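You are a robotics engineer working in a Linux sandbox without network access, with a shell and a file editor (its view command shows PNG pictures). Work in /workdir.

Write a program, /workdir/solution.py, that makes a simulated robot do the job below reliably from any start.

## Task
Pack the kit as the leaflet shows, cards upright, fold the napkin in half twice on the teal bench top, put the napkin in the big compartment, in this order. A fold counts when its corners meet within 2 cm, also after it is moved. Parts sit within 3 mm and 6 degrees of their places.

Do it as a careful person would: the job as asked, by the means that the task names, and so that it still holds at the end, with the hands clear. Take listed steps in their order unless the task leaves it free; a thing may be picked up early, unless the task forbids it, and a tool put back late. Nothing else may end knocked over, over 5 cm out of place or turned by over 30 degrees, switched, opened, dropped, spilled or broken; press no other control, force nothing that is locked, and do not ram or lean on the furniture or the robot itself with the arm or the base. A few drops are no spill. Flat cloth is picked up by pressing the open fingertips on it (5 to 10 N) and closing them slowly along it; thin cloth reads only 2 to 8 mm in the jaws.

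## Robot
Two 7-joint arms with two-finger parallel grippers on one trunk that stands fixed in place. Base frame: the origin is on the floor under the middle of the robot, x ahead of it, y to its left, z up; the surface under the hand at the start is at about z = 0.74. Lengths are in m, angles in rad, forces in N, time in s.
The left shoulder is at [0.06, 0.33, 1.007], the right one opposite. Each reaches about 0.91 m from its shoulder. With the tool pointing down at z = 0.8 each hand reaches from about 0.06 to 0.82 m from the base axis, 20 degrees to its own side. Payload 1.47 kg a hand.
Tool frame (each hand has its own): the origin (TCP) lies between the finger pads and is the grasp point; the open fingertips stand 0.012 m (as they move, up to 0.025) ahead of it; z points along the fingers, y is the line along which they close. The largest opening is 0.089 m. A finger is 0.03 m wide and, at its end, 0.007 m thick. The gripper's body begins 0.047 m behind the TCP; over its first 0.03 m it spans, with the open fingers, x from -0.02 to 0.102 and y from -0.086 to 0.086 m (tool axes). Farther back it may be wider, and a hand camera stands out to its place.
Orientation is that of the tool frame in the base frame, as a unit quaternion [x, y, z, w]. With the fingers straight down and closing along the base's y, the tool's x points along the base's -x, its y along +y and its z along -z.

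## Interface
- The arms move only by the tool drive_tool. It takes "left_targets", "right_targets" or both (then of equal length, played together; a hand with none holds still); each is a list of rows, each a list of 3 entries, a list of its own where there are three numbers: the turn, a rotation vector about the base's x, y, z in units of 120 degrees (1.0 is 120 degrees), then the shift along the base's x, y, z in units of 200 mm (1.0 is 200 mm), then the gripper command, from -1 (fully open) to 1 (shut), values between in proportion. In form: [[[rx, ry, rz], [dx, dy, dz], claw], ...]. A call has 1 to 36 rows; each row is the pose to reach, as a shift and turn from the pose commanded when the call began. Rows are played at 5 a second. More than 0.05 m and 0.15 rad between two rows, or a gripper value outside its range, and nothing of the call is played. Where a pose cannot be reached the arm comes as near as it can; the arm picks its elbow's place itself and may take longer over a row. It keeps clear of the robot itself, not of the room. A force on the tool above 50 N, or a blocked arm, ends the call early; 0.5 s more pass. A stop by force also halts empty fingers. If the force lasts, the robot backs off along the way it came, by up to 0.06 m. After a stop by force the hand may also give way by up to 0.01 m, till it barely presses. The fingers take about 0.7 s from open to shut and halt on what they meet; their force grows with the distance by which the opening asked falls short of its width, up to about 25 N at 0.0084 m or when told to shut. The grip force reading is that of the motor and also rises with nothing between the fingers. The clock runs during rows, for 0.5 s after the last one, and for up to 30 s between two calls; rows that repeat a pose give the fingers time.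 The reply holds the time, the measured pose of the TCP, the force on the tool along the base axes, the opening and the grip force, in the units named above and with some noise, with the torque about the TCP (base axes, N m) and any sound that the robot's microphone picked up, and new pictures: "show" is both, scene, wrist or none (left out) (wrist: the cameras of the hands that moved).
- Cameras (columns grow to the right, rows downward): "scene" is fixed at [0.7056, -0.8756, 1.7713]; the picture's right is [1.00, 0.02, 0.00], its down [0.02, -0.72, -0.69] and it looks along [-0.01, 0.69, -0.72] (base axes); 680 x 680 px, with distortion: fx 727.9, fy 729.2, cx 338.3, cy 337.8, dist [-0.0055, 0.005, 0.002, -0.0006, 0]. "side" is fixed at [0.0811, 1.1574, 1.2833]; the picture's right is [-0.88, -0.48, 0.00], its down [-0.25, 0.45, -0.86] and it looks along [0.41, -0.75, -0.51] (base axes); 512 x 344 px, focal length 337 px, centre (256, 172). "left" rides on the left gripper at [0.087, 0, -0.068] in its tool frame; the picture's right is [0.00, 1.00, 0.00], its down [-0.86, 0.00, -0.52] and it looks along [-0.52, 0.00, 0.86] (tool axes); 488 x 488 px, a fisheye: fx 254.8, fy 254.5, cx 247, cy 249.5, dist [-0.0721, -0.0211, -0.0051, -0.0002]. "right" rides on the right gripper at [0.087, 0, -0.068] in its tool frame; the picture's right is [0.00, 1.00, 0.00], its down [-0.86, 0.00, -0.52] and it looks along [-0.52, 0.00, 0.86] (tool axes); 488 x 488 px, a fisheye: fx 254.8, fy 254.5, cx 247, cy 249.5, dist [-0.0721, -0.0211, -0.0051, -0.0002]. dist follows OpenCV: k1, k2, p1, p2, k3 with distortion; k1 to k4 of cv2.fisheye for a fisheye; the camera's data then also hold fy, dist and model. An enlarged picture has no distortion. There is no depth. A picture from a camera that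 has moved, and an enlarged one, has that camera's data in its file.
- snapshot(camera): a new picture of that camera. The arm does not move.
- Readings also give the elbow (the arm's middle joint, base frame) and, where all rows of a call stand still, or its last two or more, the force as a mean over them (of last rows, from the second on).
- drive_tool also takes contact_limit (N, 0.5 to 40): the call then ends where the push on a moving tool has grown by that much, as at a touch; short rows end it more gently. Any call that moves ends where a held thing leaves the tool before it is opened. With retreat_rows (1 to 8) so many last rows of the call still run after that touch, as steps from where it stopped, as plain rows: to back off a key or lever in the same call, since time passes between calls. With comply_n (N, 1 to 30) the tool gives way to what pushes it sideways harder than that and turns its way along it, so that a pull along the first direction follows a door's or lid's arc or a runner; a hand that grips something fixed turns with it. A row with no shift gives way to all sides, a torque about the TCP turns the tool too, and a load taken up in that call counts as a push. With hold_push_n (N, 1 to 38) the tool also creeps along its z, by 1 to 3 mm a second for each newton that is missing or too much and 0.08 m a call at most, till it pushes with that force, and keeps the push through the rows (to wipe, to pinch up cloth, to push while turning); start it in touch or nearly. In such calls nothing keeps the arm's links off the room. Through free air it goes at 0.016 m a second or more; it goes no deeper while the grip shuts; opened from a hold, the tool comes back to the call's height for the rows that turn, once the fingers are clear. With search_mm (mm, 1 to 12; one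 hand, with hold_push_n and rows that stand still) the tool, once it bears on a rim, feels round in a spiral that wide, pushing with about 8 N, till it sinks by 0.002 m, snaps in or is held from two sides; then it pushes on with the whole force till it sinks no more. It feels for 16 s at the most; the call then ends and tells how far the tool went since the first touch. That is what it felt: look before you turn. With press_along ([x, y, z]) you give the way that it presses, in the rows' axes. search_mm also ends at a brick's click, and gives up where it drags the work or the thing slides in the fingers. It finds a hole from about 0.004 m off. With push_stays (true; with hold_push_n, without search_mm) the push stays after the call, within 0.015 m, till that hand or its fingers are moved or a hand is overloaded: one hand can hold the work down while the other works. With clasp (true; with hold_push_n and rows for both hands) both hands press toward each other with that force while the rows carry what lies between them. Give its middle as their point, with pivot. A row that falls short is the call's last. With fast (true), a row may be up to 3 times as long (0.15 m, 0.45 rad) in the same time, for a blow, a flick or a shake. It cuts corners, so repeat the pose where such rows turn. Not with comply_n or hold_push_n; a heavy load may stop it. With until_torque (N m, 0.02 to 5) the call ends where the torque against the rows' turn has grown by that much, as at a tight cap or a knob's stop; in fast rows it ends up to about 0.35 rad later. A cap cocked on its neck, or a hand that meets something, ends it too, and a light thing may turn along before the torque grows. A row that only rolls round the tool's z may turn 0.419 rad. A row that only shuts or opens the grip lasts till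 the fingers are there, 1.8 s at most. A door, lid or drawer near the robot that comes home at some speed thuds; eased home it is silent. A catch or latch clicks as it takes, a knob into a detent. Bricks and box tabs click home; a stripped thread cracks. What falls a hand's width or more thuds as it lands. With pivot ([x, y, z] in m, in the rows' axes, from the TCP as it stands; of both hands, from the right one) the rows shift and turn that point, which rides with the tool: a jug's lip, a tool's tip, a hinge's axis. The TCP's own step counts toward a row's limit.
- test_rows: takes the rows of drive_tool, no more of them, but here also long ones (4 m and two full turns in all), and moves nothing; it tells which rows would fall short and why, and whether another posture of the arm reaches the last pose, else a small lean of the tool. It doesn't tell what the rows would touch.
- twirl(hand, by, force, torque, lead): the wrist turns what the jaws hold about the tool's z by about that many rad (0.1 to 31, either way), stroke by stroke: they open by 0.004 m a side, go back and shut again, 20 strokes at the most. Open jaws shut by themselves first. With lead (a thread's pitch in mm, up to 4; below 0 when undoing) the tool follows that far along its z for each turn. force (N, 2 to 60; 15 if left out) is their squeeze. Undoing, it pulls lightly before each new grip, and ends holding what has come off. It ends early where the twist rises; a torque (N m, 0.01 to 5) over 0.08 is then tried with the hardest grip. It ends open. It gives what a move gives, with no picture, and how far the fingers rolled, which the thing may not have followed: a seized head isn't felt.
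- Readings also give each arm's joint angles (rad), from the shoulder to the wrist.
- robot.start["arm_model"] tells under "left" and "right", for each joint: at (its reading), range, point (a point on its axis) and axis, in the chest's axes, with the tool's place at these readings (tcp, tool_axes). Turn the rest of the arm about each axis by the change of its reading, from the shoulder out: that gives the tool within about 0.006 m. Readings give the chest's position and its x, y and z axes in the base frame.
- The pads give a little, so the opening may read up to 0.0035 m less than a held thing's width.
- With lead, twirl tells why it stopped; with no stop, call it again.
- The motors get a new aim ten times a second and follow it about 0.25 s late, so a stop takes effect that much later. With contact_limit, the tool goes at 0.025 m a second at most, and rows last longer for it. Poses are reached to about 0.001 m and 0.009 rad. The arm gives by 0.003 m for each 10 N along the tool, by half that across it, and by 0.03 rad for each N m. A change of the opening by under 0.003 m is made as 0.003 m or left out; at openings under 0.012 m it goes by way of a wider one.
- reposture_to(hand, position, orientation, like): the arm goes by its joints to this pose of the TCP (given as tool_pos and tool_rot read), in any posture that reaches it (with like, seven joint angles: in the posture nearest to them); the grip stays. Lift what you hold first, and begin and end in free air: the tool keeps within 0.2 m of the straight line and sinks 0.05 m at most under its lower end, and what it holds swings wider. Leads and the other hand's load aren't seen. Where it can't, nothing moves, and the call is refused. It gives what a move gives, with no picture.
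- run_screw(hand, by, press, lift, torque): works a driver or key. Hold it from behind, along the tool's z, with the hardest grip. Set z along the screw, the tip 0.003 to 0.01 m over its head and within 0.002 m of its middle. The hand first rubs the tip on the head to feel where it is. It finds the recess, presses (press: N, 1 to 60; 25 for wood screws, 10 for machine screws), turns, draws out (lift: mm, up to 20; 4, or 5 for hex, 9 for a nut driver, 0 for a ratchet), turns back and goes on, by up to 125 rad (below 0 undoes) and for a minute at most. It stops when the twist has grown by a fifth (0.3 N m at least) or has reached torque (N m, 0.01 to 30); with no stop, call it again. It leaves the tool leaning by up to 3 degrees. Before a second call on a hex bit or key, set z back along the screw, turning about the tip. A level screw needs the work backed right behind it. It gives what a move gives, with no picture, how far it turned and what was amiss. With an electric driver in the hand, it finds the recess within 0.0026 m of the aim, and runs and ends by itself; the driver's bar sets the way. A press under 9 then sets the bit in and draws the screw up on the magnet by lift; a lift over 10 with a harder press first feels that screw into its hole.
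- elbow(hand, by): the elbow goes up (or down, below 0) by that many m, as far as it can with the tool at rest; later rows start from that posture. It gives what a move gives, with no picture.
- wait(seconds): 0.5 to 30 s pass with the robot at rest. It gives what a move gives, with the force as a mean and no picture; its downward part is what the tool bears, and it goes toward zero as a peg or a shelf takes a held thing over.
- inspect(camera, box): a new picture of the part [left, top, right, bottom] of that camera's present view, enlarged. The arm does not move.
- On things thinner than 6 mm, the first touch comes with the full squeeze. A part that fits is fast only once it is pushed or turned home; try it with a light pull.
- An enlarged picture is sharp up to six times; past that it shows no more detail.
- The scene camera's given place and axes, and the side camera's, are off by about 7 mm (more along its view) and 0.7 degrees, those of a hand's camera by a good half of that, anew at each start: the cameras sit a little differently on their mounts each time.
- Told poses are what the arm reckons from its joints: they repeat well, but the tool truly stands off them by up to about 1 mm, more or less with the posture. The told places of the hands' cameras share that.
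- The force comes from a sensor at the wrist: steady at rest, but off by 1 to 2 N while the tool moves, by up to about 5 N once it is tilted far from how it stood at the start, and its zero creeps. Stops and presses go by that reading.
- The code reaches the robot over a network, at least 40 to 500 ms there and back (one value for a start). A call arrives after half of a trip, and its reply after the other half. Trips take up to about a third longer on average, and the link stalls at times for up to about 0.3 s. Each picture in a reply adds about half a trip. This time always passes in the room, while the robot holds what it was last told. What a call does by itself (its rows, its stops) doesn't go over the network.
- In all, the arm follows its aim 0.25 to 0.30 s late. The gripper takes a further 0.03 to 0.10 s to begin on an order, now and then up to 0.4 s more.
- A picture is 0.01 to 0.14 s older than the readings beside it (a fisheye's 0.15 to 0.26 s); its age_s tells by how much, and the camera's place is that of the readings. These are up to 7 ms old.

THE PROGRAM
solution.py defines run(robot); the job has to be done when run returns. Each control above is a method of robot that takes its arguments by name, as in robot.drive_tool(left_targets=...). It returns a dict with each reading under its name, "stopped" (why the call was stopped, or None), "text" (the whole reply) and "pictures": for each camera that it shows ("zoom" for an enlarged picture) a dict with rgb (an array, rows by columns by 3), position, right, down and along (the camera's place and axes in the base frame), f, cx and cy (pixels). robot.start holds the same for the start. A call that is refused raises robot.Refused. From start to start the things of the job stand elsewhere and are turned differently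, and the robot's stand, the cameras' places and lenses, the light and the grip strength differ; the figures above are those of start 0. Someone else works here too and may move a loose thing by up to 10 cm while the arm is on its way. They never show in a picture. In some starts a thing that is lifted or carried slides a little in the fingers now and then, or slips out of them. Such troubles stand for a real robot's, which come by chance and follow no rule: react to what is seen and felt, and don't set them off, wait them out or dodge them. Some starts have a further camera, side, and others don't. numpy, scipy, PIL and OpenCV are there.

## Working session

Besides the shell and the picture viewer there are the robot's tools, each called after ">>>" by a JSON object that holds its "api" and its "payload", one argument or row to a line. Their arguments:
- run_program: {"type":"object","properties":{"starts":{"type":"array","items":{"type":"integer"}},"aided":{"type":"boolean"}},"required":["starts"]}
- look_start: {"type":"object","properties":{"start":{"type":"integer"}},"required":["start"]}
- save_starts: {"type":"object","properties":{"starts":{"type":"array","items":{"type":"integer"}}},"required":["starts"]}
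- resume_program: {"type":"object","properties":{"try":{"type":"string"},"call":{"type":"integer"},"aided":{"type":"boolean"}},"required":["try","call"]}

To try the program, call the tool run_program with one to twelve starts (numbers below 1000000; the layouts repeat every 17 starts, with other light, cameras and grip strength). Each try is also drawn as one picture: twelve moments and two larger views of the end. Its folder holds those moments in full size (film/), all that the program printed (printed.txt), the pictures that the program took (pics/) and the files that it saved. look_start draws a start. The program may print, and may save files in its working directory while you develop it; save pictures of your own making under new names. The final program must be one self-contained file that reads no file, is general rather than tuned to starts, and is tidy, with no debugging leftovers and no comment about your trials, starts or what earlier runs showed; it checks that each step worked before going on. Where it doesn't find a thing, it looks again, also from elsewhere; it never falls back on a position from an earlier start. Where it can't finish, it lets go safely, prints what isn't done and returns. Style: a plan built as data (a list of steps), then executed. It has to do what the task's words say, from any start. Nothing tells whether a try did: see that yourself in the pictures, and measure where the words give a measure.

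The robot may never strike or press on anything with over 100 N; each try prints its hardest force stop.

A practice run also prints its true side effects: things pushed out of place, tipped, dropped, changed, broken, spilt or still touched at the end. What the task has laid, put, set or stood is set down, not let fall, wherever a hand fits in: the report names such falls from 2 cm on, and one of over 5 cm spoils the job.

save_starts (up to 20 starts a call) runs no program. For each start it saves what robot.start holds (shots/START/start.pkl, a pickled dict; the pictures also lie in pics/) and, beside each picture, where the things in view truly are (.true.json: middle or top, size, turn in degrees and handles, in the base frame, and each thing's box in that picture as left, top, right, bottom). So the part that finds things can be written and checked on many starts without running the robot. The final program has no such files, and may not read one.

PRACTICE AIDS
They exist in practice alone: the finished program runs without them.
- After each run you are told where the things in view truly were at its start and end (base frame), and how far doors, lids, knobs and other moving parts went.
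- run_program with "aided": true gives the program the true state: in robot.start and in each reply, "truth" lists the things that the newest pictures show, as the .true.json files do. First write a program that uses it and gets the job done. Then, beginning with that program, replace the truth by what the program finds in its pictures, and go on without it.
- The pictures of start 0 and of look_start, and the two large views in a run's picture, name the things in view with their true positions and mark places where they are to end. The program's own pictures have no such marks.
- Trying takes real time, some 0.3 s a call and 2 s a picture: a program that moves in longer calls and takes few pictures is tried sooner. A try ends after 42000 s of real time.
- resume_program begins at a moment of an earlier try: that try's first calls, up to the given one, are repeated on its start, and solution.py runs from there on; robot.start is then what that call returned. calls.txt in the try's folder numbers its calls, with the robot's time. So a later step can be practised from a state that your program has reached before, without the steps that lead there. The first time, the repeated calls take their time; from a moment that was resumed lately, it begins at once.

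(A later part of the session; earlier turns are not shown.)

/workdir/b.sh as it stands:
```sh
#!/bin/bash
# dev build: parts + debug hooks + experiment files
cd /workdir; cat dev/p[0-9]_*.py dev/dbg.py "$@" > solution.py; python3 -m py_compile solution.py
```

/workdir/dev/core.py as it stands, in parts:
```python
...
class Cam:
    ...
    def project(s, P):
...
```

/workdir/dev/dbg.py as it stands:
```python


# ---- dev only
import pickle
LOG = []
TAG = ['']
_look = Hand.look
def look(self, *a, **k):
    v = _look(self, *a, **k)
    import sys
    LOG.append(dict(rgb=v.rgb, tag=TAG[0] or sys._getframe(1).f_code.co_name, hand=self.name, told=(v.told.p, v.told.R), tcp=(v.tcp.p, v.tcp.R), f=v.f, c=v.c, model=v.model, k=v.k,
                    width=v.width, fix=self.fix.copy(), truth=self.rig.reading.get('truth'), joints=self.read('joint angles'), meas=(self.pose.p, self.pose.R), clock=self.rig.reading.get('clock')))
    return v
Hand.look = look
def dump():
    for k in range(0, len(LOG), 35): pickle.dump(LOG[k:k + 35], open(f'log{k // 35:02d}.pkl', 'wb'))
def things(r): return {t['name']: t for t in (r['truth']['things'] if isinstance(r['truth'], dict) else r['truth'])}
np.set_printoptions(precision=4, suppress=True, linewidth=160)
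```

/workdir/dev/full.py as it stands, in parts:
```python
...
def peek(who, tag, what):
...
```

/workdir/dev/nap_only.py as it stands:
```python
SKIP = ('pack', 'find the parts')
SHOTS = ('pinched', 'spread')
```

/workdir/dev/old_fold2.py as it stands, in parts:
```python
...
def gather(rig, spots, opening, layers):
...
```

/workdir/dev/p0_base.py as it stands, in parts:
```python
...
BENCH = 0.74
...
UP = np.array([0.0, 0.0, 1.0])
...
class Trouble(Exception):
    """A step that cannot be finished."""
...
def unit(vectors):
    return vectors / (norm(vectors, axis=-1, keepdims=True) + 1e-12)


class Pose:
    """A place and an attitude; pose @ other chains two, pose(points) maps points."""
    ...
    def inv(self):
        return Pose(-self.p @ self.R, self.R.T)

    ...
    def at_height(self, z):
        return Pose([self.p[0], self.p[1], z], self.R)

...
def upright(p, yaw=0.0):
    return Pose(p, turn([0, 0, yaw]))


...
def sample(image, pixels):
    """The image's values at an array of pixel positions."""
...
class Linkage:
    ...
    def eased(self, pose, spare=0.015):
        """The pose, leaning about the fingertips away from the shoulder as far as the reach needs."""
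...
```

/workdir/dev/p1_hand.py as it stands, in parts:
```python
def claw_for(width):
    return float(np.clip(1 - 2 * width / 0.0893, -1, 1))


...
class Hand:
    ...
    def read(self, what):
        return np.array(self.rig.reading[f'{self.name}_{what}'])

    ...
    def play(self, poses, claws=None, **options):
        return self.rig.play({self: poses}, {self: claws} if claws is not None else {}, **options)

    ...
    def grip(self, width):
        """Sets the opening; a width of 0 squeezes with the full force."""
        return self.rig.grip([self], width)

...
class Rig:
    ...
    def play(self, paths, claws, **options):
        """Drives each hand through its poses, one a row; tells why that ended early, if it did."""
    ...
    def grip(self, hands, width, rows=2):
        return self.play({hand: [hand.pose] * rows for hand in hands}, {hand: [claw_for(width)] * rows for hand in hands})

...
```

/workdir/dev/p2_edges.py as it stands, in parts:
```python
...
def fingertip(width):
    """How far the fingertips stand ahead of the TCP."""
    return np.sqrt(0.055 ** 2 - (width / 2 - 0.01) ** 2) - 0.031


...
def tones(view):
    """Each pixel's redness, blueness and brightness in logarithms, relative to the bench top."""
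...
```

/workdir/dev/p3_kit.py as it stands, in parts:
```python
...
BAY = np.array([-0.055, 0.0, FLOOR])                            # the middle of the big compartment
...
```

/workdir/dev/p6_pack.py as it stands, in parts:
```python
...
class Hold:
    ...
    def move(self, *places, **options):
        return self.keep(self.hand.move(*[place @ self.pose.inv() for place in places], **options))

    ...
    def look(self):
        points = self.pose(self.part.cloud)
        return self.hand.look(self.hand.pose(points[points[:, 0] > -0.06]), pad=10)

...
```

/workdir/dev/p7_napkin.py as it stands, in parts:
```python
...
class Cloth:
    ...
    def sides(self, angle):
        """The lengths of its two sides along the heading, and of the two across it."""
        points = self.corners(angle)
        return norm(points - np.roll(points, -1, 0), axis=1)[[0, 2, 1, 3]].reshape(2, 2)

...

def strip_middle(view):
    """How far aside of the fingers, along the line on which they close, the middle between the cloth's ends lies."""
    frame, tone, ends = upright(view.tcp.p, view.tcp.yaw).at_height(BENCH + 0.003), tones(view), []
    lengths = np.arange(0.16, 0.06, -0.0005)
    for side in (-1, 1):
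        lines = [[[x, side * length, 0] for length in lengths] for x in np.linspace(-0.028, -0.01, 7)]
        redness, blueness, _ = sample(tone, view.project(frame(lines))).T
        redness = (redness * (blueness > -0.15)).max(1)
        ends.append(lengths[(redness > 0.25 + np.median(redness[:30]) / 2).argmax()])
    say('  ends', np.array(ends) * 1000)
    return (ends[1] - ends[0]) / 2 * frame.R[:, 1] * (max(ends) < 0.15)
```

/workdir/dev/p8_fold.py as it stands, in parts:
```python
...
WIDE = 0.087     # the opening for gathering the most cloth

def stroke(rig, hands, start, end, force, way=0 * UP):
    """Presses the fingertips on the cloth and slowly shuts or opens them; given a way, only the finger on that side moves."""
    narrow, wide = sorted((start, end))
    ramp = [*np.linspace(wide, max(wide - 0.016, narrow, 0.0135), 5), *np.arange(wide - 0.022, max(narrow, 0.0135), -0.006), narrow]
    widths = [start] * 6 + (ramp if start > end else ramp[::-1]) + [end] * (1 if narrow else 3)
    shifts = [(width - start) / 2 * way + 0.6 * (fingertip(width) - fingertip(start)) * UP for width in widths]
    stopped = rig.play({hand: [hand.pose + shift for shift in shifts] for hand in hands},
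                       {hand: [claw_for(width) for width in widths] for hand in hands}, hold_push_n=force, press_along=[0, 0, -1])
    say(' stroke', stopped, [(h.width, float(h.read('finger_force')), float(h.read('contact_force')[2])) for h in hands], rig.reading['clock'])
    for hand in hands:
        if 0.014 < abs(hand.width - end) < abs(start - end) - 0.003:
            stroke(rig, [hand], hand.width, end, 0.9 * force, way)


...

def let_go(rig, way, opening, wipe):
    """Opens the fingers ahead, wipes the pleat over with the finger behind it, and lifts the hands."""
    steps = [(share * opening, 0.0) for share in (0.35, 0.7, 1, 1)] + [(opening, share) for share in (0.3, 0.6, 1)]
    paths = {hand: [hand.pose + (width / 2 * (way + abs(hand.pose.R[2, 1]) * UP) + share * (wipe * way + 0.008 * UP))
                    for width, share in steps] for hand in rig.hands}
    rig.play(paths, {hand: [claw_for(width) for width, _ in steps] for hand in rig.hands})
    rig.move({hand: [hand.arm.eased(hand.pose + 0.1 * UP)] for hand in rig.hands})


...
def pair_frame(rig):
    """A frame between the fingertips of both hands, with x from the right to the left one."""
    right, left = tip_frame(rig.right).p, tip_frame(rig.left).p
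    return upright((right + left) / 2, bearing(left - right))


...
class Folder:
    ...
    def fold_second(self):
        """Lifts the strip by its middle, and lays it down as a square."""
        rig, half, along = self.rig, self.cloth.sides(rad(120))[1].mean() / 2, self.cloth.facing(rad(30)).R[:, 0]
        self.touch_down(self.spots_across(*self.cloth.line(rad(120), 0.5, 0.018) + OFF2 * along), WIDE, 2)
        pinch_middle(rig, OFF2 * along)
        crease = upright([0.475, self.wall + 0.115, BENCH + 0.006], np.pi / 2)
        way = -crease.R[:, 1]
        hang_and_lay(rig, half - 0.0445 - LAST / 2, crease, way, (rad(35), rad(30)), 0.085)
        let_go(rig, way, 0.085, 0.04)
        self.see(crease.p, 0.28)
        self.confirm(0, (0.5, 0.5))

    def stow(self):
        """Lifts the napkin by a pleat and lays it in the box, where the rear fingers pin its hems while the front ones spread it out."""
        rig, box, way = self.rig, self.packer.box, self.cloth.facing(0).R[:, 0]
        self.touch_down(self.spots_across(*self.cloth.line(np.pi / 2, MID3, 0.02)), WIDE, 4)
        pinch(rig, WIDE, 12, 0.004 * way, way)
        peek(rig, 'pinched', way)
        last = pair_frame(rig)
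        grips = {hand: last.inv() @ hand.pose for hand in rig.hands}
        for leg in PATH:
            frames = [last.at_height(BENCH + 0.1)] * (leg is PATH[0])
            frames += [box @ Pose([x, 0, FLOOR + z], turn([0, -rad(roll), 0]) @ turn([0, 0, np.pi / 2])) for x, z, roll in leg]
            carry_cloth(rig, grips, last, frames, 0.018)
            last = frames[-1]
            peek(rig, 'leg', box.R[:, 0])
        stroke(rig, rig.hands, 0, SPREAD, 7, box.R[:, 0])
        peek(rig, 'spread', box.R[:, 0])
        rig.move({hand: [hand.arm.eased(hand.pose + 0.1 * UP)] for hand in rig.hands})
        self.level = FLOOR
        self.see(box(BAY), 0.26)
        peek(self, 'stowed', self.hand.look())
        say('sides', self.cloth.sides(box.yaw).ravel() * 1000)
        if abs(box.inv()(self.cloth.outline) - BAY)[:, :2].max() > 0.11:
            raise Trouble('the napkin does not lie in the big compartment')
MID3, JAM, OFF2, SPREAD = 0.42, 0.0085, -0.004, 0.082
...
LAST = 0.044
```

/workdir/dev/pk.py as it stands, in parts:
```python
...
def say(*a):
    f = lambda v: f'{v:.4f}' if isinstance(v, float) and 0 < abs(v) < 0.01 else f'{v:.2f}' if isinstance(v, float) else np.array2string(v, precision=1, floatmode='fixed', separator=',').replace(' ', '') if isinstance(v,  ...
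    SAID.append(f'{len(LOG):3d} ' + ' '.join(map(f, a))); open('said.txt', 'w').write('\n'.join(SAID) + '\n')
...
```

>>> {"api": "run_program", "payload": {
  "starts": [0],
  "aided": true
}}

```text
start 0: the program ran to its end; ended at 30 s after 13 calls; force stops 0; side effects: none; picture: runs/082_start0/film.png
truly, at the start (base frame, m): gift box middle [0.646, 0.064, 0.758], turned -89.0 degrees; dill seed jar middle [0.852, -0.324, 0.773], turned 113.0 degrees; mustard seed jar middle [0.646, -0.213, 0.773], turned -30.0 degrees; chilli flake jar middle [0.744, -0.319, 0.773], turned -59.0 degrees; peppercorn jar middle [0.513, -0.295, 0.773], turned 111.0 degrees; garlic bulb middle [0.748, -0.182, 0.766], turned 120.0 degrees; salt pot middle [0.579, -0.267, 0.769], turned -10.0 degrees; vinegar bottle middle [0.74, -0.253, 0.793], turned 151.0 degrees; wooden tamper middle [0.379, -0.115, 0.785], turned -33.0 degrees; box divider middle [0.63, -0.123, 0.767], turned 0.0 degrees; gift card middle [0.8, -0.122, 0.773], turned 0.0 degrees; kit price ticket middle [0.899, -0.119, 0.769], turned -76.0 degrees; napkin middle [0.617, 0.405, 0.742], its own corners [[0.417, 0.49, 0.741], [0.532, 0.207, 0.741], [0.819, 0.317, 0.741], [0.699, 0.609, 0.741]], 93% lying open; teal bench top top [0.663, 0.19, 0.74], turned -90.0 degrees; big compartment top [0.59, 0.063, 0.746], turned -89.0 degrees; cup tread middle [0.538, -0.71, 0.746], turned -90.0 degrees
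truly, at the end (base frame, m): gift box middle [0.646, 0.064, 0.758], turned -89.0 degrees; dill seed jar middle [0.852, -0.324, 0.773], turned 113.0 degrees; mustard seed jar middle [0.646, -0.213, 0.773], turned -30.0 degrees; chilli flake jar middle [0.744, -0.319, 0.773], turned -59.0 degrees; peppercorn jar middle [0.513, -0.295, 0.773], turned 111.0 degrees; garlic bulb middle [0.748, -0.182, 0.766], turned 120.0 degrees; salt pot middle [0.579, -0.267, 0.769], turned -10.0 degrees; vinegar bottle middle [0.74, -0.253, 0.793], turned 151.0 degrees; wooden tamper middle [0.379, -0.115, 0.785], turned -33.0 degrees; box divider middle [0.63, -0.123, 0.767], turned 0.0 degrees; gift card middle [0.8, -0.122, 0.773], turned 0.0 degrees; kit price ticket middle [0.899, -0.119, 0.769], turned -76.0 degrees; napkin middle [0.617, 0.405, 0.742], its own corners [[0.417, 0.49, 0.741], [0.532, 0.207, 0.741], [0.819, 0.317, 0.741], [0.699, 0.609, 0.741]], 93% lying open; teal bench top top [0.663, 0.19, 0.74], turned -90.0 degrees; big compartment top [0.59, 0.063, 0.746], turned -89.0 degrees; cup tread middle [0.538, -0.71, 0.746], turned -90.0 degrees
x0:3.9 x0.0003:4.0 x0.0006:3.7 x0.0011:2.0 x0.0016:2.1 x0.0022:1.5 x0.003:2.0 x0.005:2.0 x0.011:1.5 rz0.005:2.1 rz0.011:1.4 rz0.021:2.1 rz0.05:2.0
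```

```bash
cd /workdir && cp dev/p8_fold.py dev/old_fold6.py && python3 - <<'EOF'
import re
s = open('dev/p8_fold.py').read()
a = s.index('def stroke('); b = s.index('def let_go(')
s = s[:a] + '''def stroke(rig, start, end, force, way=0 * UP):
    """Presses the fingertips on the cloth and slowly shuts or opens them; given a way, only the finger on that side moves.

    The hands quiver a little, so that no row waits for the fingers and friction does not halt them.
    """
    narrow, wide = sorted((start, end))
    ramp = [*np.linspace(wide, max(wide - 0.016, narrow, 0.0135), 5), *np.arange(wide - 0.022, max(narrow, 0.0135), -0.006), narrow]
    widths = [start] * 6 + (ramp if start > end else ramp[::-1]) + [end] * (1 if narrow else 3)
    steps = [upright((width - start) / 2 * way + 0.6 * (fingertip(width) - fingertip(start)) * UP,
                     0.003 * (-1) ** k * (4 < k < len(ramp) + 5)) for k, width in enumerate(widths)]
    t0 = rig.reading['clock']  # dev
    stopped = rig.play({hand: [Pose(hand.pose.p + step.p, step.R @ hand.pose.R) for step in steps] for hand in rig.hands},
             {hand: [claw_for(width) for width in widths] for hand in rig.hands}, hold_push_n=force, press_along=[0, 0, -1])
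    say(' stroke', stopped, [(h.width, float(h.read('finger_force')), float(h.read('contact_force')[2])) for h in rig.hands], round(rig.reading['clock'] - t0))


def pinch(rig, opening, force, aside, way=0 * UP):
    """Gathers a pleat in each hand. If a loop of it props the jaws open, undoes it and tries a little aside."""
    def middles():
        rig.move({hand: [hand.arm.eased(pose + 0.03 * UP)] for hand, pose in poses.items()}, hold=2)
        return {hand: cloth_middle(hand.look(), 0.0, 0.125) for hand in poses}

    poses = {hand: hand.pose for hand in rig.hands}
    steps, first = {hand: [1, -2, 1.5, -1, 2, -3] for hand in poses}, middles()
    for tries_left in reversed(range(7)):
        rig.move({hand: [pose + 0.012 * UP, pose] for hand, pose in poses.items()})
        stroke(rig, opening, 0, force, way)
        rig.move({hand: [hand.pose + 0.007 * UP] for hand in poses}, hold=2)
        say('pinch', [(h.name, h.width, float(h.read('finger_force'))) for h in poses])
        amiss = [hand for hand in poses if not 0.001 < hand.width < (JAM if tries_left else 0.013)]
        if not amiss:
            return
        if tries_left:
            rig.move({hand: [hand.pose + -0.003 * UP] for hand in poses})
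            stroke(rig, 0, opening - 0.005, 7, way)
            drifts = {hand: middle - first[hand] for hand, middle in middles().items()}
            say(' drift', np.array([d @ unit(aside) for d in drifts.values()]) * 1000)
            poses = {hand: pose + np.nan_to_num(drifts[hand]) + (hand in amiss and steps[hand].pop(0)) * aside
                     for hand, pose in poses.items()}
    raise Trouble('the napkin cannot be pinched')


def pinch_middle(rig, bias):
    """Gathers the strip's middle till its bend stands above the pads, which would else squeeze the inner layer out.

    The hands are centred by sight between the strokes. Gives the length gathered from each half.
    """
    def offsets():
        return {hand: np.nan_to_num(cloth_middle(hand.look(), -0.019, 0.16) + bias) for hand in rig.hands}

    poses, gathered = {hand: hand.pose + -fingertip(WIDE) * UP for hand in rig.hands}, (WIDE - 0.016) / 2
    stroke(rig, WIDE, 0.016, 11)
    for before, wide, narrow in ((0.016, 0.05, 0.016), (0.016, LAST, 0), (0.006, 0.034, 0)):
        rig.move({hand: [hand.pose + 0.004 * UP] for hand in poses})
        rig.grip(rig.hands, wide)
        for tries_left in (2, 1, 0):
            rig.move({hand: [pose + 0.03 * UP, pose + fingertip(wide) * UP] for hand, pose in poses.items()}, hold=3)
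            shifts = offsets()
            say(' centre', np.array([s @ unit(-bias) for s in shifts.values()]) * 1000)
            if not tries_left or max(map(norm, shifts.values())) < 0.0015:
                break
            rig.move({hand: [pose + 0.03 * UP] for hand, pose in poses.items()})
            poses = {hand: pose + shifts[hand] for hand, pose in poses.items()}
        peek(rig, 'centred', bias)
        stroke(rig, wide, narrow, 11)
        gathered += (wide - before) / 2
        if not narrow:
            rig.move({hand: [hand.pose + 0.007 * UP] for hand in poses}, hold=2)
            misses = np.array(list(offsets().values())) @ unit(-bias) - 0.001
            say(' final', misses * 1000 + 1)
            peek(rig, 'pinched', -np.cross(UP, pair_frame(rig).R[:, 0]))
            if abs(misses.mean()) < 0.003 and abs(misses).max() < 0.006:
                break
    return gathered


''' + s[b:]
s = s.replace("        pinch_middle(rig, OFF2 * along)\n", "        gathered = pinch_middle(rig, OFF2 * along)\n")
s = s.replace("half - 0.0445 - LAST / 2", "half - gathered + 0.008")
s = s.replace("stroke(rig, rig.hands, 0, SPREAD", "stroke(rig, 0, SPREAD")
s = s.replace("""        if abs(box.inv()(self.cloth.outline) - BAY)[:, :2].max() > 0.11:
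            raise Trouble('the napkin does not lie in the big compartment')""", """        if abs(box.inv()(self.cloth.outline) - BAY)[:, :2].max() > 0.11 or self.cloth.sides(box.yaw).min() < 0.3 * self.size:
            raise Trouble('the napkin does not lie flat in the big compartment')""")
open('dev/p8_fold.py', 'w').write(s)
s = open('dev/p7_napkin.py').read()
a = s.index('def strip_middle')
s = s[:a] + '''def cloth_middle(view, ahead, reach):
    """How far aside of the fingers the middle between the cloth's ends lies; nan unless both are within reach.

    They are sought along the way in which the fingers close, so far toward the camera from them.
    """
    frame, tone, ends = upright(view.tcp.p, view.tcp.yaw).at_height(BENCH + 0.003), tones(view), []
    lengths = np.arange(reach, reach - 0.1, -0.0005)
    for side in (-1, 1):
        lines = [[[ahead + x, side * length, 0] for length in lengths] for x in np.linspace(-0.009, 0.009, 7)]
        redness, blueness, _ = sample(tone, view.project(frame(lines))).T
        redness = (redness * (blueness > -0.15)).max(1)
        ends.append(lengths[(redness > 0.25 + np.median(redness[:30]) / 2).argmax()])
    say('  ends', np.array(ends) * 1000)
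    return frame.R[:, 1] * ((ends[1] - ends[0]) / 2 if max(ends) < reach - 0.01 else np.nan)
'''
open('dev/p7_napkin.py', 'w').write(s)
EOF
grep -n "0.03 \* UP\] for hand, pose in poses.items()})$" dev/old_fold6.py; sed -n 42,47p dev/old_fold6.py
```

```text
44:        rig.move({hand: [pose + 0.03 * UP] for hand, pose in poses.items()})
52:            rig.move({hand: [pose + 0.03 * UP] for hand, pose in poses.items()})
    stroke(rig, rig.hands, WIDE, 0.016, 11)
    for wide, narrow in ((0.05, 0.016), (LAST, 0)):
        rig.move({hand: [pose + 0.03 * UP] for hand, pose in poses.items()})
        rig.grip(rig.hands, wide)
        for tries_left in (2, 1, 0):
            rig.move({hand: [pose + 0.03 * UP, pose + fingertip(wide) * UP] for hand, pose in poses.items()}, hold=3)
```

```bash
cd /workdir && python3 - <<'EOF'
s = open('dev/p8_fold.py').read()
s = s.replace("""for hand, pose in poses.items()}, hold=2)
        return {hand: cloth_middle""", """for hand, pose in poses.items()})
        rig.grip(rig.hands, opening)
        return {hand: cloth_middle""")
a = s.index("    poses, gathered = "); b = s.index("def let_go(")
s = s[:a] + '''    def gather(wide, narrow):
        stroke(rig, wide, narrow, 11)
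        rig.move({hand: [hand.pose + 0.007 * UP] for hand in rig.hands}, hold=2)

    poses, gathered = {hand: hand.pose + -fingertip(WIDE) * UP for hand in rig.hands}, (WIDE - 0.016) / 2
    gather(WIDE, 0.016)
    for before, wide, narrow in ((0.016, 0.05, 0.016), (0.016, LAST, 0), (0.006, 0.034, 0)):
        rig.grip(rig.hands, wide)
        for tries_left in (2, 1, 0):
            rig.move({hand: [hand.pose.at_height(pose.p[2] + 0.03), pose + 0.03 * UP, pose + fingertip(wide) * UP]
                      for hand, pose in poses.items()}, hold=3)
            shifts = offsets()
            say(' centre', np.array([s @ unit(-bias) for s in shifts.values()]) * 1000)
            if not tries_left or max(map(norm, shifts.values())) < 0.0015:
                break
            poses = {hand: pose + shifts[hand] for hand, pose in poses.items()}
        peek(rig, 'centred', bias)
        gather(wide, narrow)
        gathered += (wide - before) / 2
        if not narrow:
            misses = np.array(list(offsets().values())) @ unit(-bias) - 0.001
            say(' final', misses * 1000 + 1)
            peek(rig, 'pinched', -np.cross(UP, pair_frame(rig).R[:, 0]))
            if abs(misses.mean()) < 0.003 and abs(misses).max() < 0.006:
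                break
    return gathered


''' + s[b:]
open('dev/p8_fold.py', 'w').write(s)
EOF
cat > dev/sq.py <<'EOF'
import sys, glob, re
for d in sorted(glob.glob(f'runs/{sys.argv[1]}_start*'), key=lambda s: int(s.split('start')[1])):
    L = [l[4:].strip() for l in open(d + '/said.txt')]
    o = []
    for l in L:
        if l.startswith('seen STRIP'): o.append(l[21:].replace(' ', ''))
        if l.startswith('final'): o.append('F' + l[6:])
        if l.startswith('drift'): o.append('d' + l[6:])
        if l.startswith('stroke'):
            w = re.findall(r'\(([\d.e-]+), ([\d.]+),', l); t = int(l.split()[-1])
            if float(w[0][0]) < 0.07 or float(w[1][0]) < 0.07: o.append('/'.join(str(round(float(a) * 1000)) + ('w' if float(a) < 0.012 and float(b) < 12 else '') for a, b in w) + (f'({t}s)' if t > 9 else ''))
        if l.startswith(('seen SQ', 'stowed')):
            x = ' '.join(l.split()[3:9:2] + l.split()[8:9])
            if l.startswith('seen') and 'put' in o: continue
            o.append(x)
        if l.startswith('== put'): o.append('put')
        if l.startswith('TROUBLE'): o.append(l)
    print(d.split('start')[1], ' '.join(o))
EOF
sed -i "s/        print(' | '.join(s\[4:\] for s in SAID.*/        pass/" dev/full.py
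./b.sh dev/pk.py dev/full.py dev/nap_only.py
```

```text
(no output)
```

>>> {"api": "run_program", "payload": {
  "starts": [50,55,66,67,68,69,70,71,73,74],
  "aided": true
}}

```text
start 50: the program ran to its end; ended at 346 s after 220 calls; force stops 0; side effects: none; picture: runs/083_start50/film.png
truly, at the start (base frame, m): gift box middle [0.621, -0.134, 0.758], turned -94.0 degrees; dill seed jar middle [0.443, -0.386, 0.773], turned 58.0 degrees; mustard seed jar middle [0.481, -0.544, 0.773], turned 55.0 degrees; chilli flake jar middle [0.851, -0.415, 0.773], turned 173.0 degrees; peppercorn jar middle [0.49, -0.447, 0.773], turned 52.0 degrees; garlic bulb middle [0.681, -0.391, 0.766], turned 88.0 degrees; salt pot middle [0.313, -0.372, 0.769], turned 44.0 degrees; vinegar bottle middle [0.824, -0.316, 0.793], turned -100.0 degrees; wooden tamper middle [0.642, -0.473, 0.785], turned 61.0 degrees; box divider middle [0.528, -0.31, 0.767], turned 1.0 degrees; gift card middle [0.698, -0.305, 0.773], turned 1.0 degrees; kit price ticket middle [0.743, -0.399, 0.769], turned -82.0 degrees; napkin middle [0.617, 0.219, 0.742], its own corners [[0.451, 0.359, 0.741], [0.478, 0.054, 0.741], [0.784, 0.075, 0.741], [0.756, 0.389, 0.741]], 93% lying open; teal bench top top [0.613, -0.01, 0.74], turned -90.0 degrees; big compartment top [0.565, -0.13, 0.746], turned -94.0 degrees; cup tread middle [0.488, -0.91, 0.746], turned -90.0 degrees
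truly, at the end (base frame, m): gift box middle [0.621, -0.134, 0.758], turned -94.0 degrees; dill seed jar middle [0.443, -0.386, 0.773], turned 58.0 degrees; mustard seed jar middle [0.481, -0.544, 0.773], turned 55.0 degrees; chilli flake jar middle [0.851, -0.415, 0.773], turned 173.0 degrees; peppercorn jar middle [0.49, -0.447, 0.773], turned 52.0 degrees; garlic bulb middle [0.681, -0.391, 0.766], turned 88.0 degrees; salt pot middle [0.313, -0.372, 0.769], turned 44.0 degrees; vinegar bottle middle [0.824, -0.316, 0.793], turned -100.0 degrees; wooden tamper middle [0.642, -0.473, 0.785], turned 61.0 degrees; box divider middle [0.528, -0.31, 0.767], turned 1.0 degrees; gift card middle [0.698, -0.305, 0.773], turned 1.0 degrees; kit price ticket middle [0.743, -0.399, 0.769], turned -82.0 degrees; napkin middle [0.546, -0.126, 0.756], its own corners [[0.503, -0.038, 0.747], [0.511, -0.055, 0.75], [0.497, -0.061, 0.749], [0.504, -0.044, 0.748]], 19% lying open; teal bench top top [0.613, -0.01, 0.74], turned -90.0 degrees; big compartment top [0.565, -0.13, 0.746], turned -94.0 degrees; cup tread middle [0.488, -0.91, 0.746], turned -90.0 degrees
TROUBLE put the napkin in the big compartment the napkin does not lie flat in the big compartment

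start 55: the program ran to its end; ended at 337 s after 223 calls; force stops 0; side effects: none; picture: runs/083_start55/film.png
truly, at the start (base frame, m): gift box middle [0.631, -0.161, 0.758], turned -90.0 degrees; dill seed jar middle [0.597, -0.43, 0.773], turned 55.0 degrees; mustard seed jar middle [0.303, -0.295, 0.773], turned -2.0 degrees; chilli flake jar middle [0.916, -0.206, 0.773], turned -141.0 degrees; peppercorn jar middle [0.402, -0.322, 0.773], turned 72.0 degrees; garlic bulb middle [0.419, -0.427, 0.766], turned -168.0 degrees; salt pot middle [0.703, -0.442, 0.769], turned 52.0 degrees; vinegar bottle middle [0.656, -0.549, 0.793], turned -92.0 degrees; wooden tamper middle [0.495, -0.56, 0.785], turned 176.0 degrees; box divider middle [0.576, -0.321, 0.767], turned 1.0 degrees; gift card middle [0.746, -0.319, 0.773], turned 1.0 degrees; kit price ticket middle [0.822, -0.39, 0.769], turned -72.0 degrees; napkin middle [0.563, 0.199, 0.742], its own corners [[0.405, 0.349, 0.741], [0.414, 0.043, 0.741], [0.721, 0.045, 0.741], [0.712, 0.36, 0.741]], 92% lying open; teal bench top top [0.613, -0.01, 0.74], turned -90.0 degrees; big compartment top [0.575, -0.161, 0.746], turned -90.0 degrees; divider rack middle [0.631, -0.321, 0.748], turned 1.0 degrees
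truly, at the end (base frame, m): gift box middle [0.631, -0.161, 0.758], turned -90.0 degrees; dill seed jar middle [0.597, -0.43, 0.773], turned 55.0 degrees; mustard seed jar middle [0.303, -0.295, 0.773], turned -2.0 degrees; chilli flake jar middle [0.916, -0.206, 0.773], turned -141.0 degrees; peppercorn jar middle [0.402, -0.322, 0.773], turned 72.0 degrees; garlic bulb middle [0.419, -0.427, 0.766], turned -168.0 degrees; salt pot middle [0.703, -0.442, 0.769], turned 52.0 degrees; vinegar bottle middle [0.656, -0.549, 0.793], turned -92.0 degrees; wooden tamper middle [0.495, -0.56, 0.785], turned 176.0 degrees; box divider middle [0.576, -0.321, 0.767], turned 1.0 degrees; gift card middle [0.746, -0.319, 0.773], turned 1.0 degrees; kit price ticket middle [0.822, -0.39, 0.769], turned -72.0 degrees; napkin middle [0.574, -0.159, 0.754], its own corners [[0.514, -0.079, 0.747], [0.528, -0.084, 0.749], [0.504, -0.094, 0.749], [0.507, -0.086, 0.747]], 22% lying open; teal bench top top [0.613, -0.01, 0.74], turned -90.0 degrees; big compartment top [0.575, -0.161, 0.746], turned -90.0 degrees; cup tread middle [0.488, -0.91, 0.746], turned -90.0 degrees

start 66: the program ran to its end; ended at 514 s after 262 calls; force stops 0; side effects: none; picture: runs/083_start66/film.png
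truly, at the start (base frame, m): gift box middle [0.616, -0.059, 0.758], turned -90.0 degrees; dill seed jar middle [0.904, -0.138, 0.773], turned -79.0 degrees; mustard seed jar middle [0.374, -0.208, 0.773], turned -154.0 degrees; chilli flake jar middle [0.464, -0.326, 0.773], turned -51.0 degrees; peppercorn jar middle [0.669, -0.356, 0.773], turned 107.0 degrees; garlic bulb middle [0.55, -0.31, 0.766], turned -27.0 degrees; salt pot middle [0.635, -0.285, 0.769], turned 35.0 degrees; vinegar bottle middle [0.533, -0.427, 0.793], turned -173.0 degrees; wooden tamper middle [0.32, -0.292, 0.785], turned 84.0 degrees; box divider middle [0.544, -0.213, 0.767], turned -1.0 degrees; gift card middle [0.714, -0.215, 0.773], turned -1.0 degrees; kit price ticket middle [0.731, -0.381, 0.769], turned -96.0 degrees; napkin middle [0.559, 0.305, 0.742], its own corners [[0.377, 0.425, 0.741], [0.44, 0.125, 0.741], [0.742, 0.182, 0.741], [0.677, 0.49, 0.741]], 93% lying open; teal bench top top [0.613, 0.09, 0.74], turned -90.0 degrees; big compartment top [0.56, -0.058, 0.746], turned -90.0 degrees; divider rack middle [0.599, -0.213, 0.748], turned -1.0 degrees
truly, at the end (base frame, m): gift box middle [0.616, -0.059, 0.758], turned -90.0 degrees; dill seed jar middle [0.904, -0.138, 0.773], turned -79.0 degrees; mustard seed jar middle [0.374, -0.208, 0.773], turned -154.0 degrees; chilli flake jar middle [0.464, -0.326, 0.773], turned -51.0 degrees; peppercorn jar middle [0.669, -0.356, 0.773], turned 107.0 degrees; garlic bulb middle [0.55, -0.31, 0.766], turned -27.0 degrees; salt pot middle [0.635, -0.285, 0.769], turned 35.0 degrees; vinegar bottle middle [0.533, -0.427, 0.793], turned -173.0 degrees; wooden tamper middle [0.32, -0.292, 0.785], turned 84.0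 degrees; box divider middle [0.544, -0.213, 0.767], turned -1.0 degrees; gift card middle [0.714, -0.215, 0.773], turned -1.0 degrees; kit price ticket middle [0.731, -0.381, 0.769], turned -96.0 degrees; napkin middle [0.568, -0.058, 0.751], its own corners [[0.51, 0.026, 0.747], [0.521, 0.023, 0.751], [0.509, 0.022, 0.749], [0.51, 0.025, 0.747]], 23% lying open; teal bench top top [0.613, 0.09, 0.74], turned -90.0 degrees; big compartment top [0.56, -0.058, 0.746], turned -90.0 degrees; cup tread middle [0.488, -0.81, 0.746], turned -90.0 degrees

start 67: the program ran to its end; ended at 436 s after 245 calls; force stops 0; side effects: none; picture: runs/083_start67/film.png
truly, at the start (base frame, m): gift box middle [0.621, -0.134, 0.758], turned -94.0 degrees; dill seed jar middle [0.443, -0.386, 0.773], turned 58.0 degrees; mustard seed jar middle [0.481, -0.544, 0.773], turned 55.0 degrees; chilli flake jar middle [0.851, -0.415, 0.773], turned 173.0 degrees; peppercorn jar middle [0.49, -0.447, 0.773], turned 52.0 degrees; garlic bulb middle [0.681, -0.391, 0.766], turned 88.0 degrees; salt pot middle [0.313, -0.372, 0.769], turned 44.0 degrees; vinegar bottle middle [0.824, -0.316, 0.793], turned -100.0 degrees; wooden tamper middle [0.642, -0.473, 0.785], turned 61.0 degrees; box divider middle [0.528, -0.31, 0.767], turned 1.0 degrees; gift card middle [0.698, -0.305, 0.773], turned 1.0 degrees; kit price ticket middle [0.743, -0.399, 0.769], turned -82.0 degrees; napkin middle [0.617, 0.219, 0.742], its own corners [[0.451, 0.359, 0.741], [0.478, 0.054, 0.741], [0.784, 0.075, 0.741], [0.756, 0.389, 0.741]], 93% lying open; teal bench top top [0.613, -0.01, 0.74], turned -90.0 degrees; big compartment top [0.565, -0.13, 0.746], turned -94.0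 degrees; divider rack middle [0.583, -0.308, 0.748], turned 1.0 degrees
truly, at the end (base frame, m): gift box middle [0.621, -0.134, 0.758], turned -94.0 degrees; dill seed jar middle [0.443, -0.386, 0.773], turned 58.0 degrees; mustard seed jar middle [0.481, -0.544, 0.773], turned 55.0 degrees; chilli flake jar middle [0.851, -0.415, 0.773], turned 173.0 degrees; peppercorn jar middle [0.49, -0.447, 0.773], turned 52.0 degrees; garlic bulb middle [0.681, -0.391, 0.766], turned 88.0 degrees; salt pot middle [0.313, -0.372, 0.769], turned 44.0 degrees; vinegar bottle middle [0.824, -0.316, 0.793], turned -100.0 degrees; wooden tamper middle [0.642, -0.473, 0.785], turned 61.0 degrees; box divider middle [0.528, -0.31, 0.767], turned 1.0 degrees; gift card middle [0.698, -0.305, 0.773], turned 1.0 degrees; kit price ticket middle [0.743, -0.399, 0.769], turned -82.0 degrees; napkin middle [0.574, -0.128, 0.753], its own corners [[0.562, -0.045, 0.747], [0.526, -0.054, 0.756], [0.513, -0.056, 0.756], [0.52, -0.041, 0.747]], 23% lying open; teal bench top top [0.613, -0.01, 0.74], turned -90.0 degrees; big compartment top [0.565, -0.13, 0.746], turned -94.0 degrees; cup tread middle [0.488, -0.91, 0.746], turned -90.0 degrees

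start 68: the program ran to its end; ended at 394 s after 243 calls; force stops 0; side effects: none; picture: runs/083_start68/film.png
truly, at the start (base frame, m): gift box middle [0.646, 0.064, 0.758], turned -89.0 degrees; dill seed jar middle [0.852, -0.324, 0.773], turned 113.0 degrees; mustard seed jar middle [0.646, -0.213, 0.773], turned -30.0 degrees; chilli flake jar middle [0.744, -0.319, 0.773], turned -59.0 degrees; peppercorn jar middle [0.513, -0.295, 0.773], turned 111.0 degrees; garlic bulb middle [0.748, -0.182, 0.766], turned 120.0 degrees; salt pot middle [0.579, -0.267, 0.769], turned -10.0 degrees; vinegar bottle middle [0.74, -0.253, 0.793], turned 151.0 degrees; wooden tamper middle [0.379, -0.115, 0.785], turned -33.0 degrees; box divider middle [0.63, -0.123, 0.767], turned 0.0 degrees; gift card middle [0.8, -0.122, 0.773], turned 0.0 degrees; kit price ticket middle [0.899, -0.119, 0.769], turned -76.0 degrees; napkin middle [0.617, 0.405, 0.742], its own corners [[0.417, 0.49, 0.741], [0.532, 0.207, 0.741], [0.819, 0.317, 0.741], [0.699, 0.609, 0.741]], 93% lying open; teal bench top top [0.663, 0.19, 0.74], turned -90.0 degrees; big compartment top [0.59, 0.063, 0.746], turned -89.0 degrees; cup tread middle [0.538, -0.71, 0.746], turned -90.0 degrees
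truly, at the end (base frame, m): gift box middle [0.646, 0.064, 0.758], turned -89.0 degrees; dill seed jar middle [0.852, -0.324, 0.773], turned 113.0 degrees; mustard seed jar middle [0.646, -0.213, 0.773], turned -30.0 degrees; chilli flake jar middle [0.744, -0.319, 0.773], turned -59.0 degrees; peppercorn jar middle [0.513, -0.295, 0.773], turned 111.0 degrees; garlic bulb middle [0.748, -0.182, 0.766], turned 120.0 degrees; salt pot middle [0.579, -0.267, 0.769], turned -10.0 degrees; vinegar bottle middle [0.74, -0.253, 0.793], turned 151.0 degrees; wooden tamper middle [0.379, -0.115, 0.785], turned -33.0 degrees; box divider middle [0.63, -0.123, 0.767], turned 0.0 degrees; gift card middle [0.8, -0.122, 0.773], turned 0.0 degrees; kit price ticket middle [0.899, -0.119, 0.769], turned -76.0 degrees; napkin middle [0.571, 0.058, 0.759], its own corners [[0.53, 0.145, 0.747], [0.527, 0.124, 0.75], [0.503, 0.108, 0.751], [0.508, 0.135, 0.747]], 16% lying open; teal bench top top [0.663, 0.19, 0.74], turned -90.0 degrees; big compartment top [0.59, 0.063, 0.746], turned -89.0 degrees; cup tread middle [0.538, -0.71, 0.746], turned -90.0 degrees
TROUBLE put the napkin in the big compartment the napkin does not lie flat in the big compartment

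start 69: the program ran to its end; ended at 335 s after 234 calls; force stops 0; side effects: none; picture: runs/083_start69/film.png
truly, at the start (base frame, m): gift box middle [0.61, -0.001, 0.758], turned -91.0 degrees; dill seed jar middle [0.83, -0.345, 0.773], turned 126.0 degrees; mustard seed jar middle [0.333, -0.166, 0.773], turned 85.0 degrees; chilli flake jar middle [0.607, -0.228, 0.773], turned -103.0 degrees; peppercorn jar middle [0.505, -0.236, 0.773], turned 97.0 degrees; garlic bulb middle [0.425, -0.362, 0.766], turned -34.0 degrees; salt pot middle [0.545, -0.326, 0.769], turned -143.0 degrees; vinegar bottle middle [0.655, -0.311, 0.793], turned 87.0 degrees; wooden tamper middle [0.759, -0.345, 0.785], turned -44.0 degrees; box divider middle [0.639, -0.154, 0.767], turned 0.0 degrees; gift card middle [0.809, -0.154, 0.773], turned 0.0 degrees; kit price ticket middle [0.71, -0.23, 0.769], turned -117.0 degrees; napkin middle [0.607, 0.375, 0.742], its own corners [[0.41, 0.469, 0.741], [0.513, 0.181, 0.741], [0.805, 0.278, 0.741], [0.699, 0.575, 0.741]], 92% lying open; teal bench top top [0.613, 0.14, 0.74], turned -90.0 degrees; big compartment top [0.554, -0.001, 0.746], turned -91.0 degrees; cup tread middle [0.488, -0.76, 0.746], turned -90.0 degrees
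truly, at the end (base frame, m): gift box middle [0.61, -0.001, 0.758], turned -91.0 degrees; dill seed jar middle [0.83, -0.345, 0.773], turned 126.0 degrees; mustard seed jar middle [0.333, -0.166, 0.773], turned 85.0 degrees; chilli flake jar middle [0.607, -0.228, 0.773], turned -103.0 degrees; peppercorn jar middle [0.505, -0.236, 0.773], turned 97.0 degrees; garlic bulb middle [0.425, -0.362, 0.766], turned -34.0 degrees; salt pot middle [0.545, -0.326, 0.769], turned -143.0 degrees; vinegar bottle middle [0.655, -0.311, 0.793], turned 87.0 degrees; wooden tamper middle [0.759, -0.345, 0.785], turned -44.0 degrees; box divider middle [0.639, -0.154, 0.767], turned 0.0 degrees; gift card middle [0.809, -0.154, 0.773], turned 0.0 degrees; kit price ticket middle [0.71, -0.23, 0.769], turned -117.0 degrees; napkin middle [0.541, 0.002, 0.756], its own corners [[0.495, 0.087, 0.747], [0.498, 0.076, 0.75], [0.484, 0.07, 0.748], [0.487, 0.082, 0.747]], 19% lying open; teal bench top top [0.613, 0.14, 0.74], turned -90.0 degrees; big compartment top [0.554, -0.001, 0.746], turned -91.0 degrees; cup tread middle [0.488, -0.76, 0.746], turned -90.0 degrees
TROUBLE put the napkin in the big compartment the napkin does not lie flat in the big compartment

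start 70: the program ran to its end; ended at 400 s after 229 calls; force stops 0; side effects: none; picture: runs/083_start70/film.png
truly, at the start (base frame, m): gift box middle [0.568, 0.052, 0.758], turned -92.0 degrees; dill seed jar middle [0.302, -0.126, 0.773], turned 165.0 degrees; mustard seed jar middle [0.623, -0.242, 0.773], turned 55.0 degrees; chilli flake jar middle [0.612, -0.331, 0.773], turned 174.0 degrees; peppercorn jar middle [0.555, -0.254, 0.773], turned 91.0 degrees; garlic bulb middle [0.38, -0.127, 0.766], turned 72.0 degrees; salt pot middle [0.54, -0.163, 0.769], turned -179.0 degrees; vinegar bottle middle [0.884, -0.171, 0.793], turned -49.0 degrees; wooden tamper middle [0.702, -0.194, 0.785], turned 160.0 degrees; box divider middle [0.595, -0.109, 0.767], turned -1.0 degrees; gift card middle [0.765, -0.112, 0.773], turned -1.0 degrees; kit price ticket middle [0.794, -0.246, 0.769], turned -89.0 degrees; napkin middle [0.586, 0.447, 0.742], its own corners [[0.391, 0.543, 0.741], [0.49, 0.254, 0.741], [0.783, 0.348, 0.741], [0.679, 0.645, 0.741]], 93% lying open; teal bench top top [0.613, 0.19, 0.74], turned -90.0 degrees; big compartment top [0.512, 0.054, 0.746], turned -92.0 degrees; cup tread middle [0.488, -0.71, 0.746], turned -90.0 degrees
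truly, at the end (base frame, m): gift box middle [0.571, 0.047, 0.758], turned -91.0 degrees; dill seed jar middle [0.302, -0.126, 0.773], turned 165.0 degrees; mustard seed jar middle [0.623, -0.242, 0.773], turned 55.0 degrees; chilli flake jar middle [0.612, -0.331, 0.773], turned 174.0 degrees; peppercorn jar middle [0.555, -0.254, 0.773], turned 91.0 degrees; garlic bulb middle [0.38, -0.127, 0.766], turned 72.0 degrees; salt pot middle [0.54, -0.163, 0.769], turned -179.0 degrees; vinegar bottle middle [0.884, -0.171, 0.793], turned -49.0 degrees; wooden tamper middle [0.702, -0.194, 0.785], turned 160.0 degrees; box divider middle [0.595, -0.109, 0.767], turned -1.0 degrees; gift card middle [0.765, -0.112, 0.773], turned -1.0 degrees; kit price ticket middle [0.794, -0.246, 0.769], turned -89.0 degrees; napkin middle [0.518, 0.055, 0.751], its own corners [[0.453, 0.136, 0.747], [0.457, 0.136, 0.749], [0.45, 0.132, 0.748], [0.451, 0.134, 0.747]], 24% lying open; teal bench top top [0.613, 0.19, 0.74], turned -90.0 degrees; big compartment top [0.515, 0.048, 0.746], turned -91.0 degrees; cup tread middle [0.488, -0.71, 0.746], turned -90.0 degrees

start 71: the program ran to its end; ended at 529 s after 279 calls; force stops 0; side effects: none; picture: runs/083_start71/film.png
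truly, at the start (base frame, m): gift box middle [0.51, -0.079, 0.758], turned -89.0 degrees; dill seed jar middle [0.599, -0.325, 0.773], turned 15.0 degrees; mustard seed jar middle [0.759, -0.476, 0.773], turned -62.0 degrees; chilli flake jar middle [0.596, -0.38, 0.773], turned 160.0 degrees; peppercorn jar middle [0.459, -0.283, 0.773], turned -54.0 degrees; garlic bulb middle [0.688, -0.356, 0.766], turned -167.0 degrees; salt pot middle [0.444, -0.487, 0.769], turned 60.0 degrees; vinegar bottle middle [0.577, -0.496, 0.793], turned 111.0 degrees; wooden tamper middle [0.905, -0.324, 0.785], turned 159.0 degrees; box divider middle [0.629, -0.26, 0.767], turned 1.0 degrees; gift card middle [0.799, -0.258, 0.773], turned 1.0 degrees; kit price ticket middle [0.759, -0.338, 0.769], turned -105.0 degrees; napkin middle [0.637, 0.262, 0.742], its own corners [[0.471, 0.403, 0.741], [0.497, 0.098, 0.741], [0.803, 0.117, 0.741], [0.777, 0.431, 0.741]], 93% lying open; teal bench top top [0.613, 0.04, 0.74], turned -90.0 degrees; big compartment top [0.454, -0.081, 0.746], turned -89.0 degrees; cup tread middle [0.488, -0.86, 0.746], turned -90.0 degrees
truly, at the end (base frame, m): gift box middle [0.51, -0.079, 0.758], turned -89.0 degrees; dill seed jar middle [0.599, -0.325, 0.773], turned 15.0 degrees; mustard seed jar middle [0.759, -0.476, 0.773], turned -62.0 degrees; chilli flake jar middle [0.596, -0.38, 0.773], turned 160.0 degrees; peppercorn jar middle [0.459, -0.283, 0.773], turned -54.0 degrees; garlic bulb middle [0.688, -0.356, 0.766], turned -167.0 degrees; salt pot middle [0.444, -0.487, 0.769], turned 60.0 degrees; vinegar bottle middle [0.577, -0.496, 0.793], turned 111.0 degrees; wooden tamper middle [0.905, -0.324, 0.785], turned 159.0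 degrees; box divider middle [0.629, -0.26, 0.767], turned 1.0 degrees; gift card middle [0.799, -0.258, 0.773], turned 1.0 degrees; kit price ticket middle [0.759, -0.338, 0.769], turned -105.0 degrees; napkin middle [0.462, -0.073, 0.753], its own corners [[0.393, 0.005, 0.747], [0.407, 0.001, 0.751], [0.396, 0.0, 0.75], [0.396, 0.003, 0.748]], 22% lying open; teal bench top top [0.613, 0.04, 0.74], turned -90.0 degrees; big compartment top [0.454, -0.081, 0.746], turned -89.0 degrees; cup tread middle [0.488, -0.86, 0.746], turned -90.0 degrees

start 73: the program ran to its end; ended at 401 s after 229 calls; force stops 0; side effects: none; picture: runs/083_start73/film.png
truly, at the start (base frame, m): gift box middle [0.574, -0.039, 0.758], turned -84.0 degrees; dill seed jar middle [0.405, -0.261, 0.773], turned 38.0 degrees; mustard seed jar middle [0.468, -0.295, 0.773], turned 16.0 degrees; chilli flake jar middle [0.883, -0.318, 0.773], turned -31.0 degrees; peppercorn jar middle [0.678, -0.428, 0.773], turned 133.0 degrees; garlic bulb middle [0.609, -0.289, 0.766], turned -140.0 degrees; salt pot middle [0.714, -0.364, 0.769], turned -67.0 degrees; vinegar bottle middle [0.514, -0.371, 0.793], turned 132.0 degrees; wooden tamper middle [0.534, -0.297, 0.785], turned -97.0 degrees; box divider middle [0.569, -0.213, 0.767], turned 2.0 degrees; gift card middle [0.739, -0.208, 0.773], turned 2.0 degrees; kit price ticket middle [0.818, -0.291, 0.769], turned -69.0 degrees; napkin middle [0.607, 0.343, 0.742], its own corners [[0.428, 0.467, 0.741], [0.483, 0.167, 0.741], [0.787, 0.216, 0.741], [0.729, 0.525, 0.741]], 92% lying open; teal bench top top [0.613, 0.09, 0.74], turned -90.0 degrees; big compartment top [0.518, -0.044, 0.746], turned -84.0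 degrees; cup tread middle [0.488, -0.81, 0.746], turned -90.0 degrees
truly, at the end (base frame, m): gift box middle [0.574, -0.039, 0.758], turned -84.0 degrees; dill seed jar middle [0.405, -0.261, 0.773], turned 38.0 degrees; mustard seed jar middle [0.468, -0.295, 0.773], turned 16.0 degrees; chilli flake jar middle [0.883, -0.318, 0.773], turned -31.0 degrees; peppercorn jar middle [0.678, -0.428, 0.773], turned 133.0 degrees; garlic bulb middle [0.609, -0.289, 0.766], turned -140.0 degrees; salt pot middle [0.714, -0.364, 0.769], turned -67.0 degrees; vinegar bottle middle [0.514, -0.371, 0.793], turned 132.0 degrees; wooden tamper middle [0.534, -0.297, 0.785], turned -97.0 degrees; box divider middle [0.569, -0.213, 0.767], turned 2.0 degrees; gift card middle [0.739, -0.208, 0.773], turned 2.0 degrees; kit price ticket middle [0.818, -0.291, 0.769], turned -69.0 degrees; napkin middle [0.526, -0.048, 0.751], its own corners [[0.461, 0.031, 0.747], [0.454, 0.015, 0.749], [0.444, 0.009, 0.749], [0.447, 0.024, 0.748]], 23% lying open; teal bench top top [0.613, 0.09, 0.74], turned -90.0 degrees; big compartment top [0.518, -0.044, 0.746], turned -84.0 degrees; cup tread middle [0.488, -0.81, 0.746], turned -90.0 degrees

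start 74: the program ran to its end; ended at 366 s after 225 calls; force stops 0; side effects: none; picture: runs/083_start74/film.png
truly, at the start (base frame, m): gift box middle [0.583, -0.058, 0.758], turned -88.0 degrees; dill seed jar middle [0.415, -0.346, 0.773], turned 85.0 degrees; mustard seed jar middle [0.558, -0.281, 0.773], turned 135.0 degrees; chilli flake jar middle [0.852, -0.201, 0.773], turned -104.0 degrees; peppercorn jar middle [0.643, -0.349, 0.773], turned 100.0 degrees; garlic bulb middle [0.716, -0.377, 0.766], turned 59.0 degrees; salt pot middle [0.292, -0.299, 0.769], turned -120.0 degrees; vinegar bottle middle [0.54, -0.346, 0.793], turned -172.0 degrees; wooden tamper middle [0.341, -0.135, 0.785], turned 136.0 degrees; box divider middle [0.584, -0.217, 0.767], turned 0.0 degrees; gift card middle [0.754, -0.216, 0.773], turned 0.0 degrees; kit price ticket middle [0.841, -0.297, 0.769], turned -97.0 degrees; napkin middle [0.631, 0.345, 0.742], its own corners [[0.456, 0.475, 0.741], [0.501, 0.172, 0.741], [0.806, 0.211, 0.741], [0.759, 0.523, 0.741]], 92% lying open; teal bench top top [0.613, 0.09, 0.74], turned -90.0 degrees; big compartment top [0.527, -0.06, 0.746], turned -88.0 degrees; cup tread middle [0.488, -0.81, 0.746], turned -90.0 degrees
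truly, at the end (base frame, m): gift box middle [0.583, -0.058, 0.758], turned -88.0 degrees; dill seed jar middle [0.415, -0.346, 0.773], turned 85.0 degrees; mustard seed jar middle [0.558, -0.281, 0.773], turned 135.0 degrees; chilli flake jar middle [0.852, -0.201, 0.773], turned -104.0 degrees; peppercorn jar middle [0.643, -0.349, 0.773], turned 100.0 degrees; garlic bulb middle [0.716, -0.377, 0.766], turned 59.0 degrees; salt pot middle [0.292, -0.299, 0.769], turned -120.0 degrees; vinegar bottle middle [0.54, -0.346, 0.793], turned -172.0 degrees; wooden tamper middle [0.341, -0.135, 0.785], turned 136.0 degrees; box divider middle [0.584, -0.217, 0.767], turned 0.0 degrees; gift card middle [0.754, -0.216, 0.773], turned 0.0 degrees; kit price ticket middle [0.841, -0.297, 0.769], turned -97.0 degrees; napkin middle [0.512, -0.06, 0.76], its own corners [[0.469, 0.016, 0.747], [0.478, 0.012, 0.75], [0.466, 0.006, 0.749], [0.467, 0.015, 0.747]], 12% lying open; teal bench top top [0.613, 0.09, 0.74], turned -90.0 degrees; big compartment top [0.527, -0.06, 0.746], turned -88.0 degrees; cup tread middle [0.488, -0.81, 0.746], turned -90.0 degrees
TROUBLE put the napkin in the big compartment the napkin does not lie flat in the big compartment
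```

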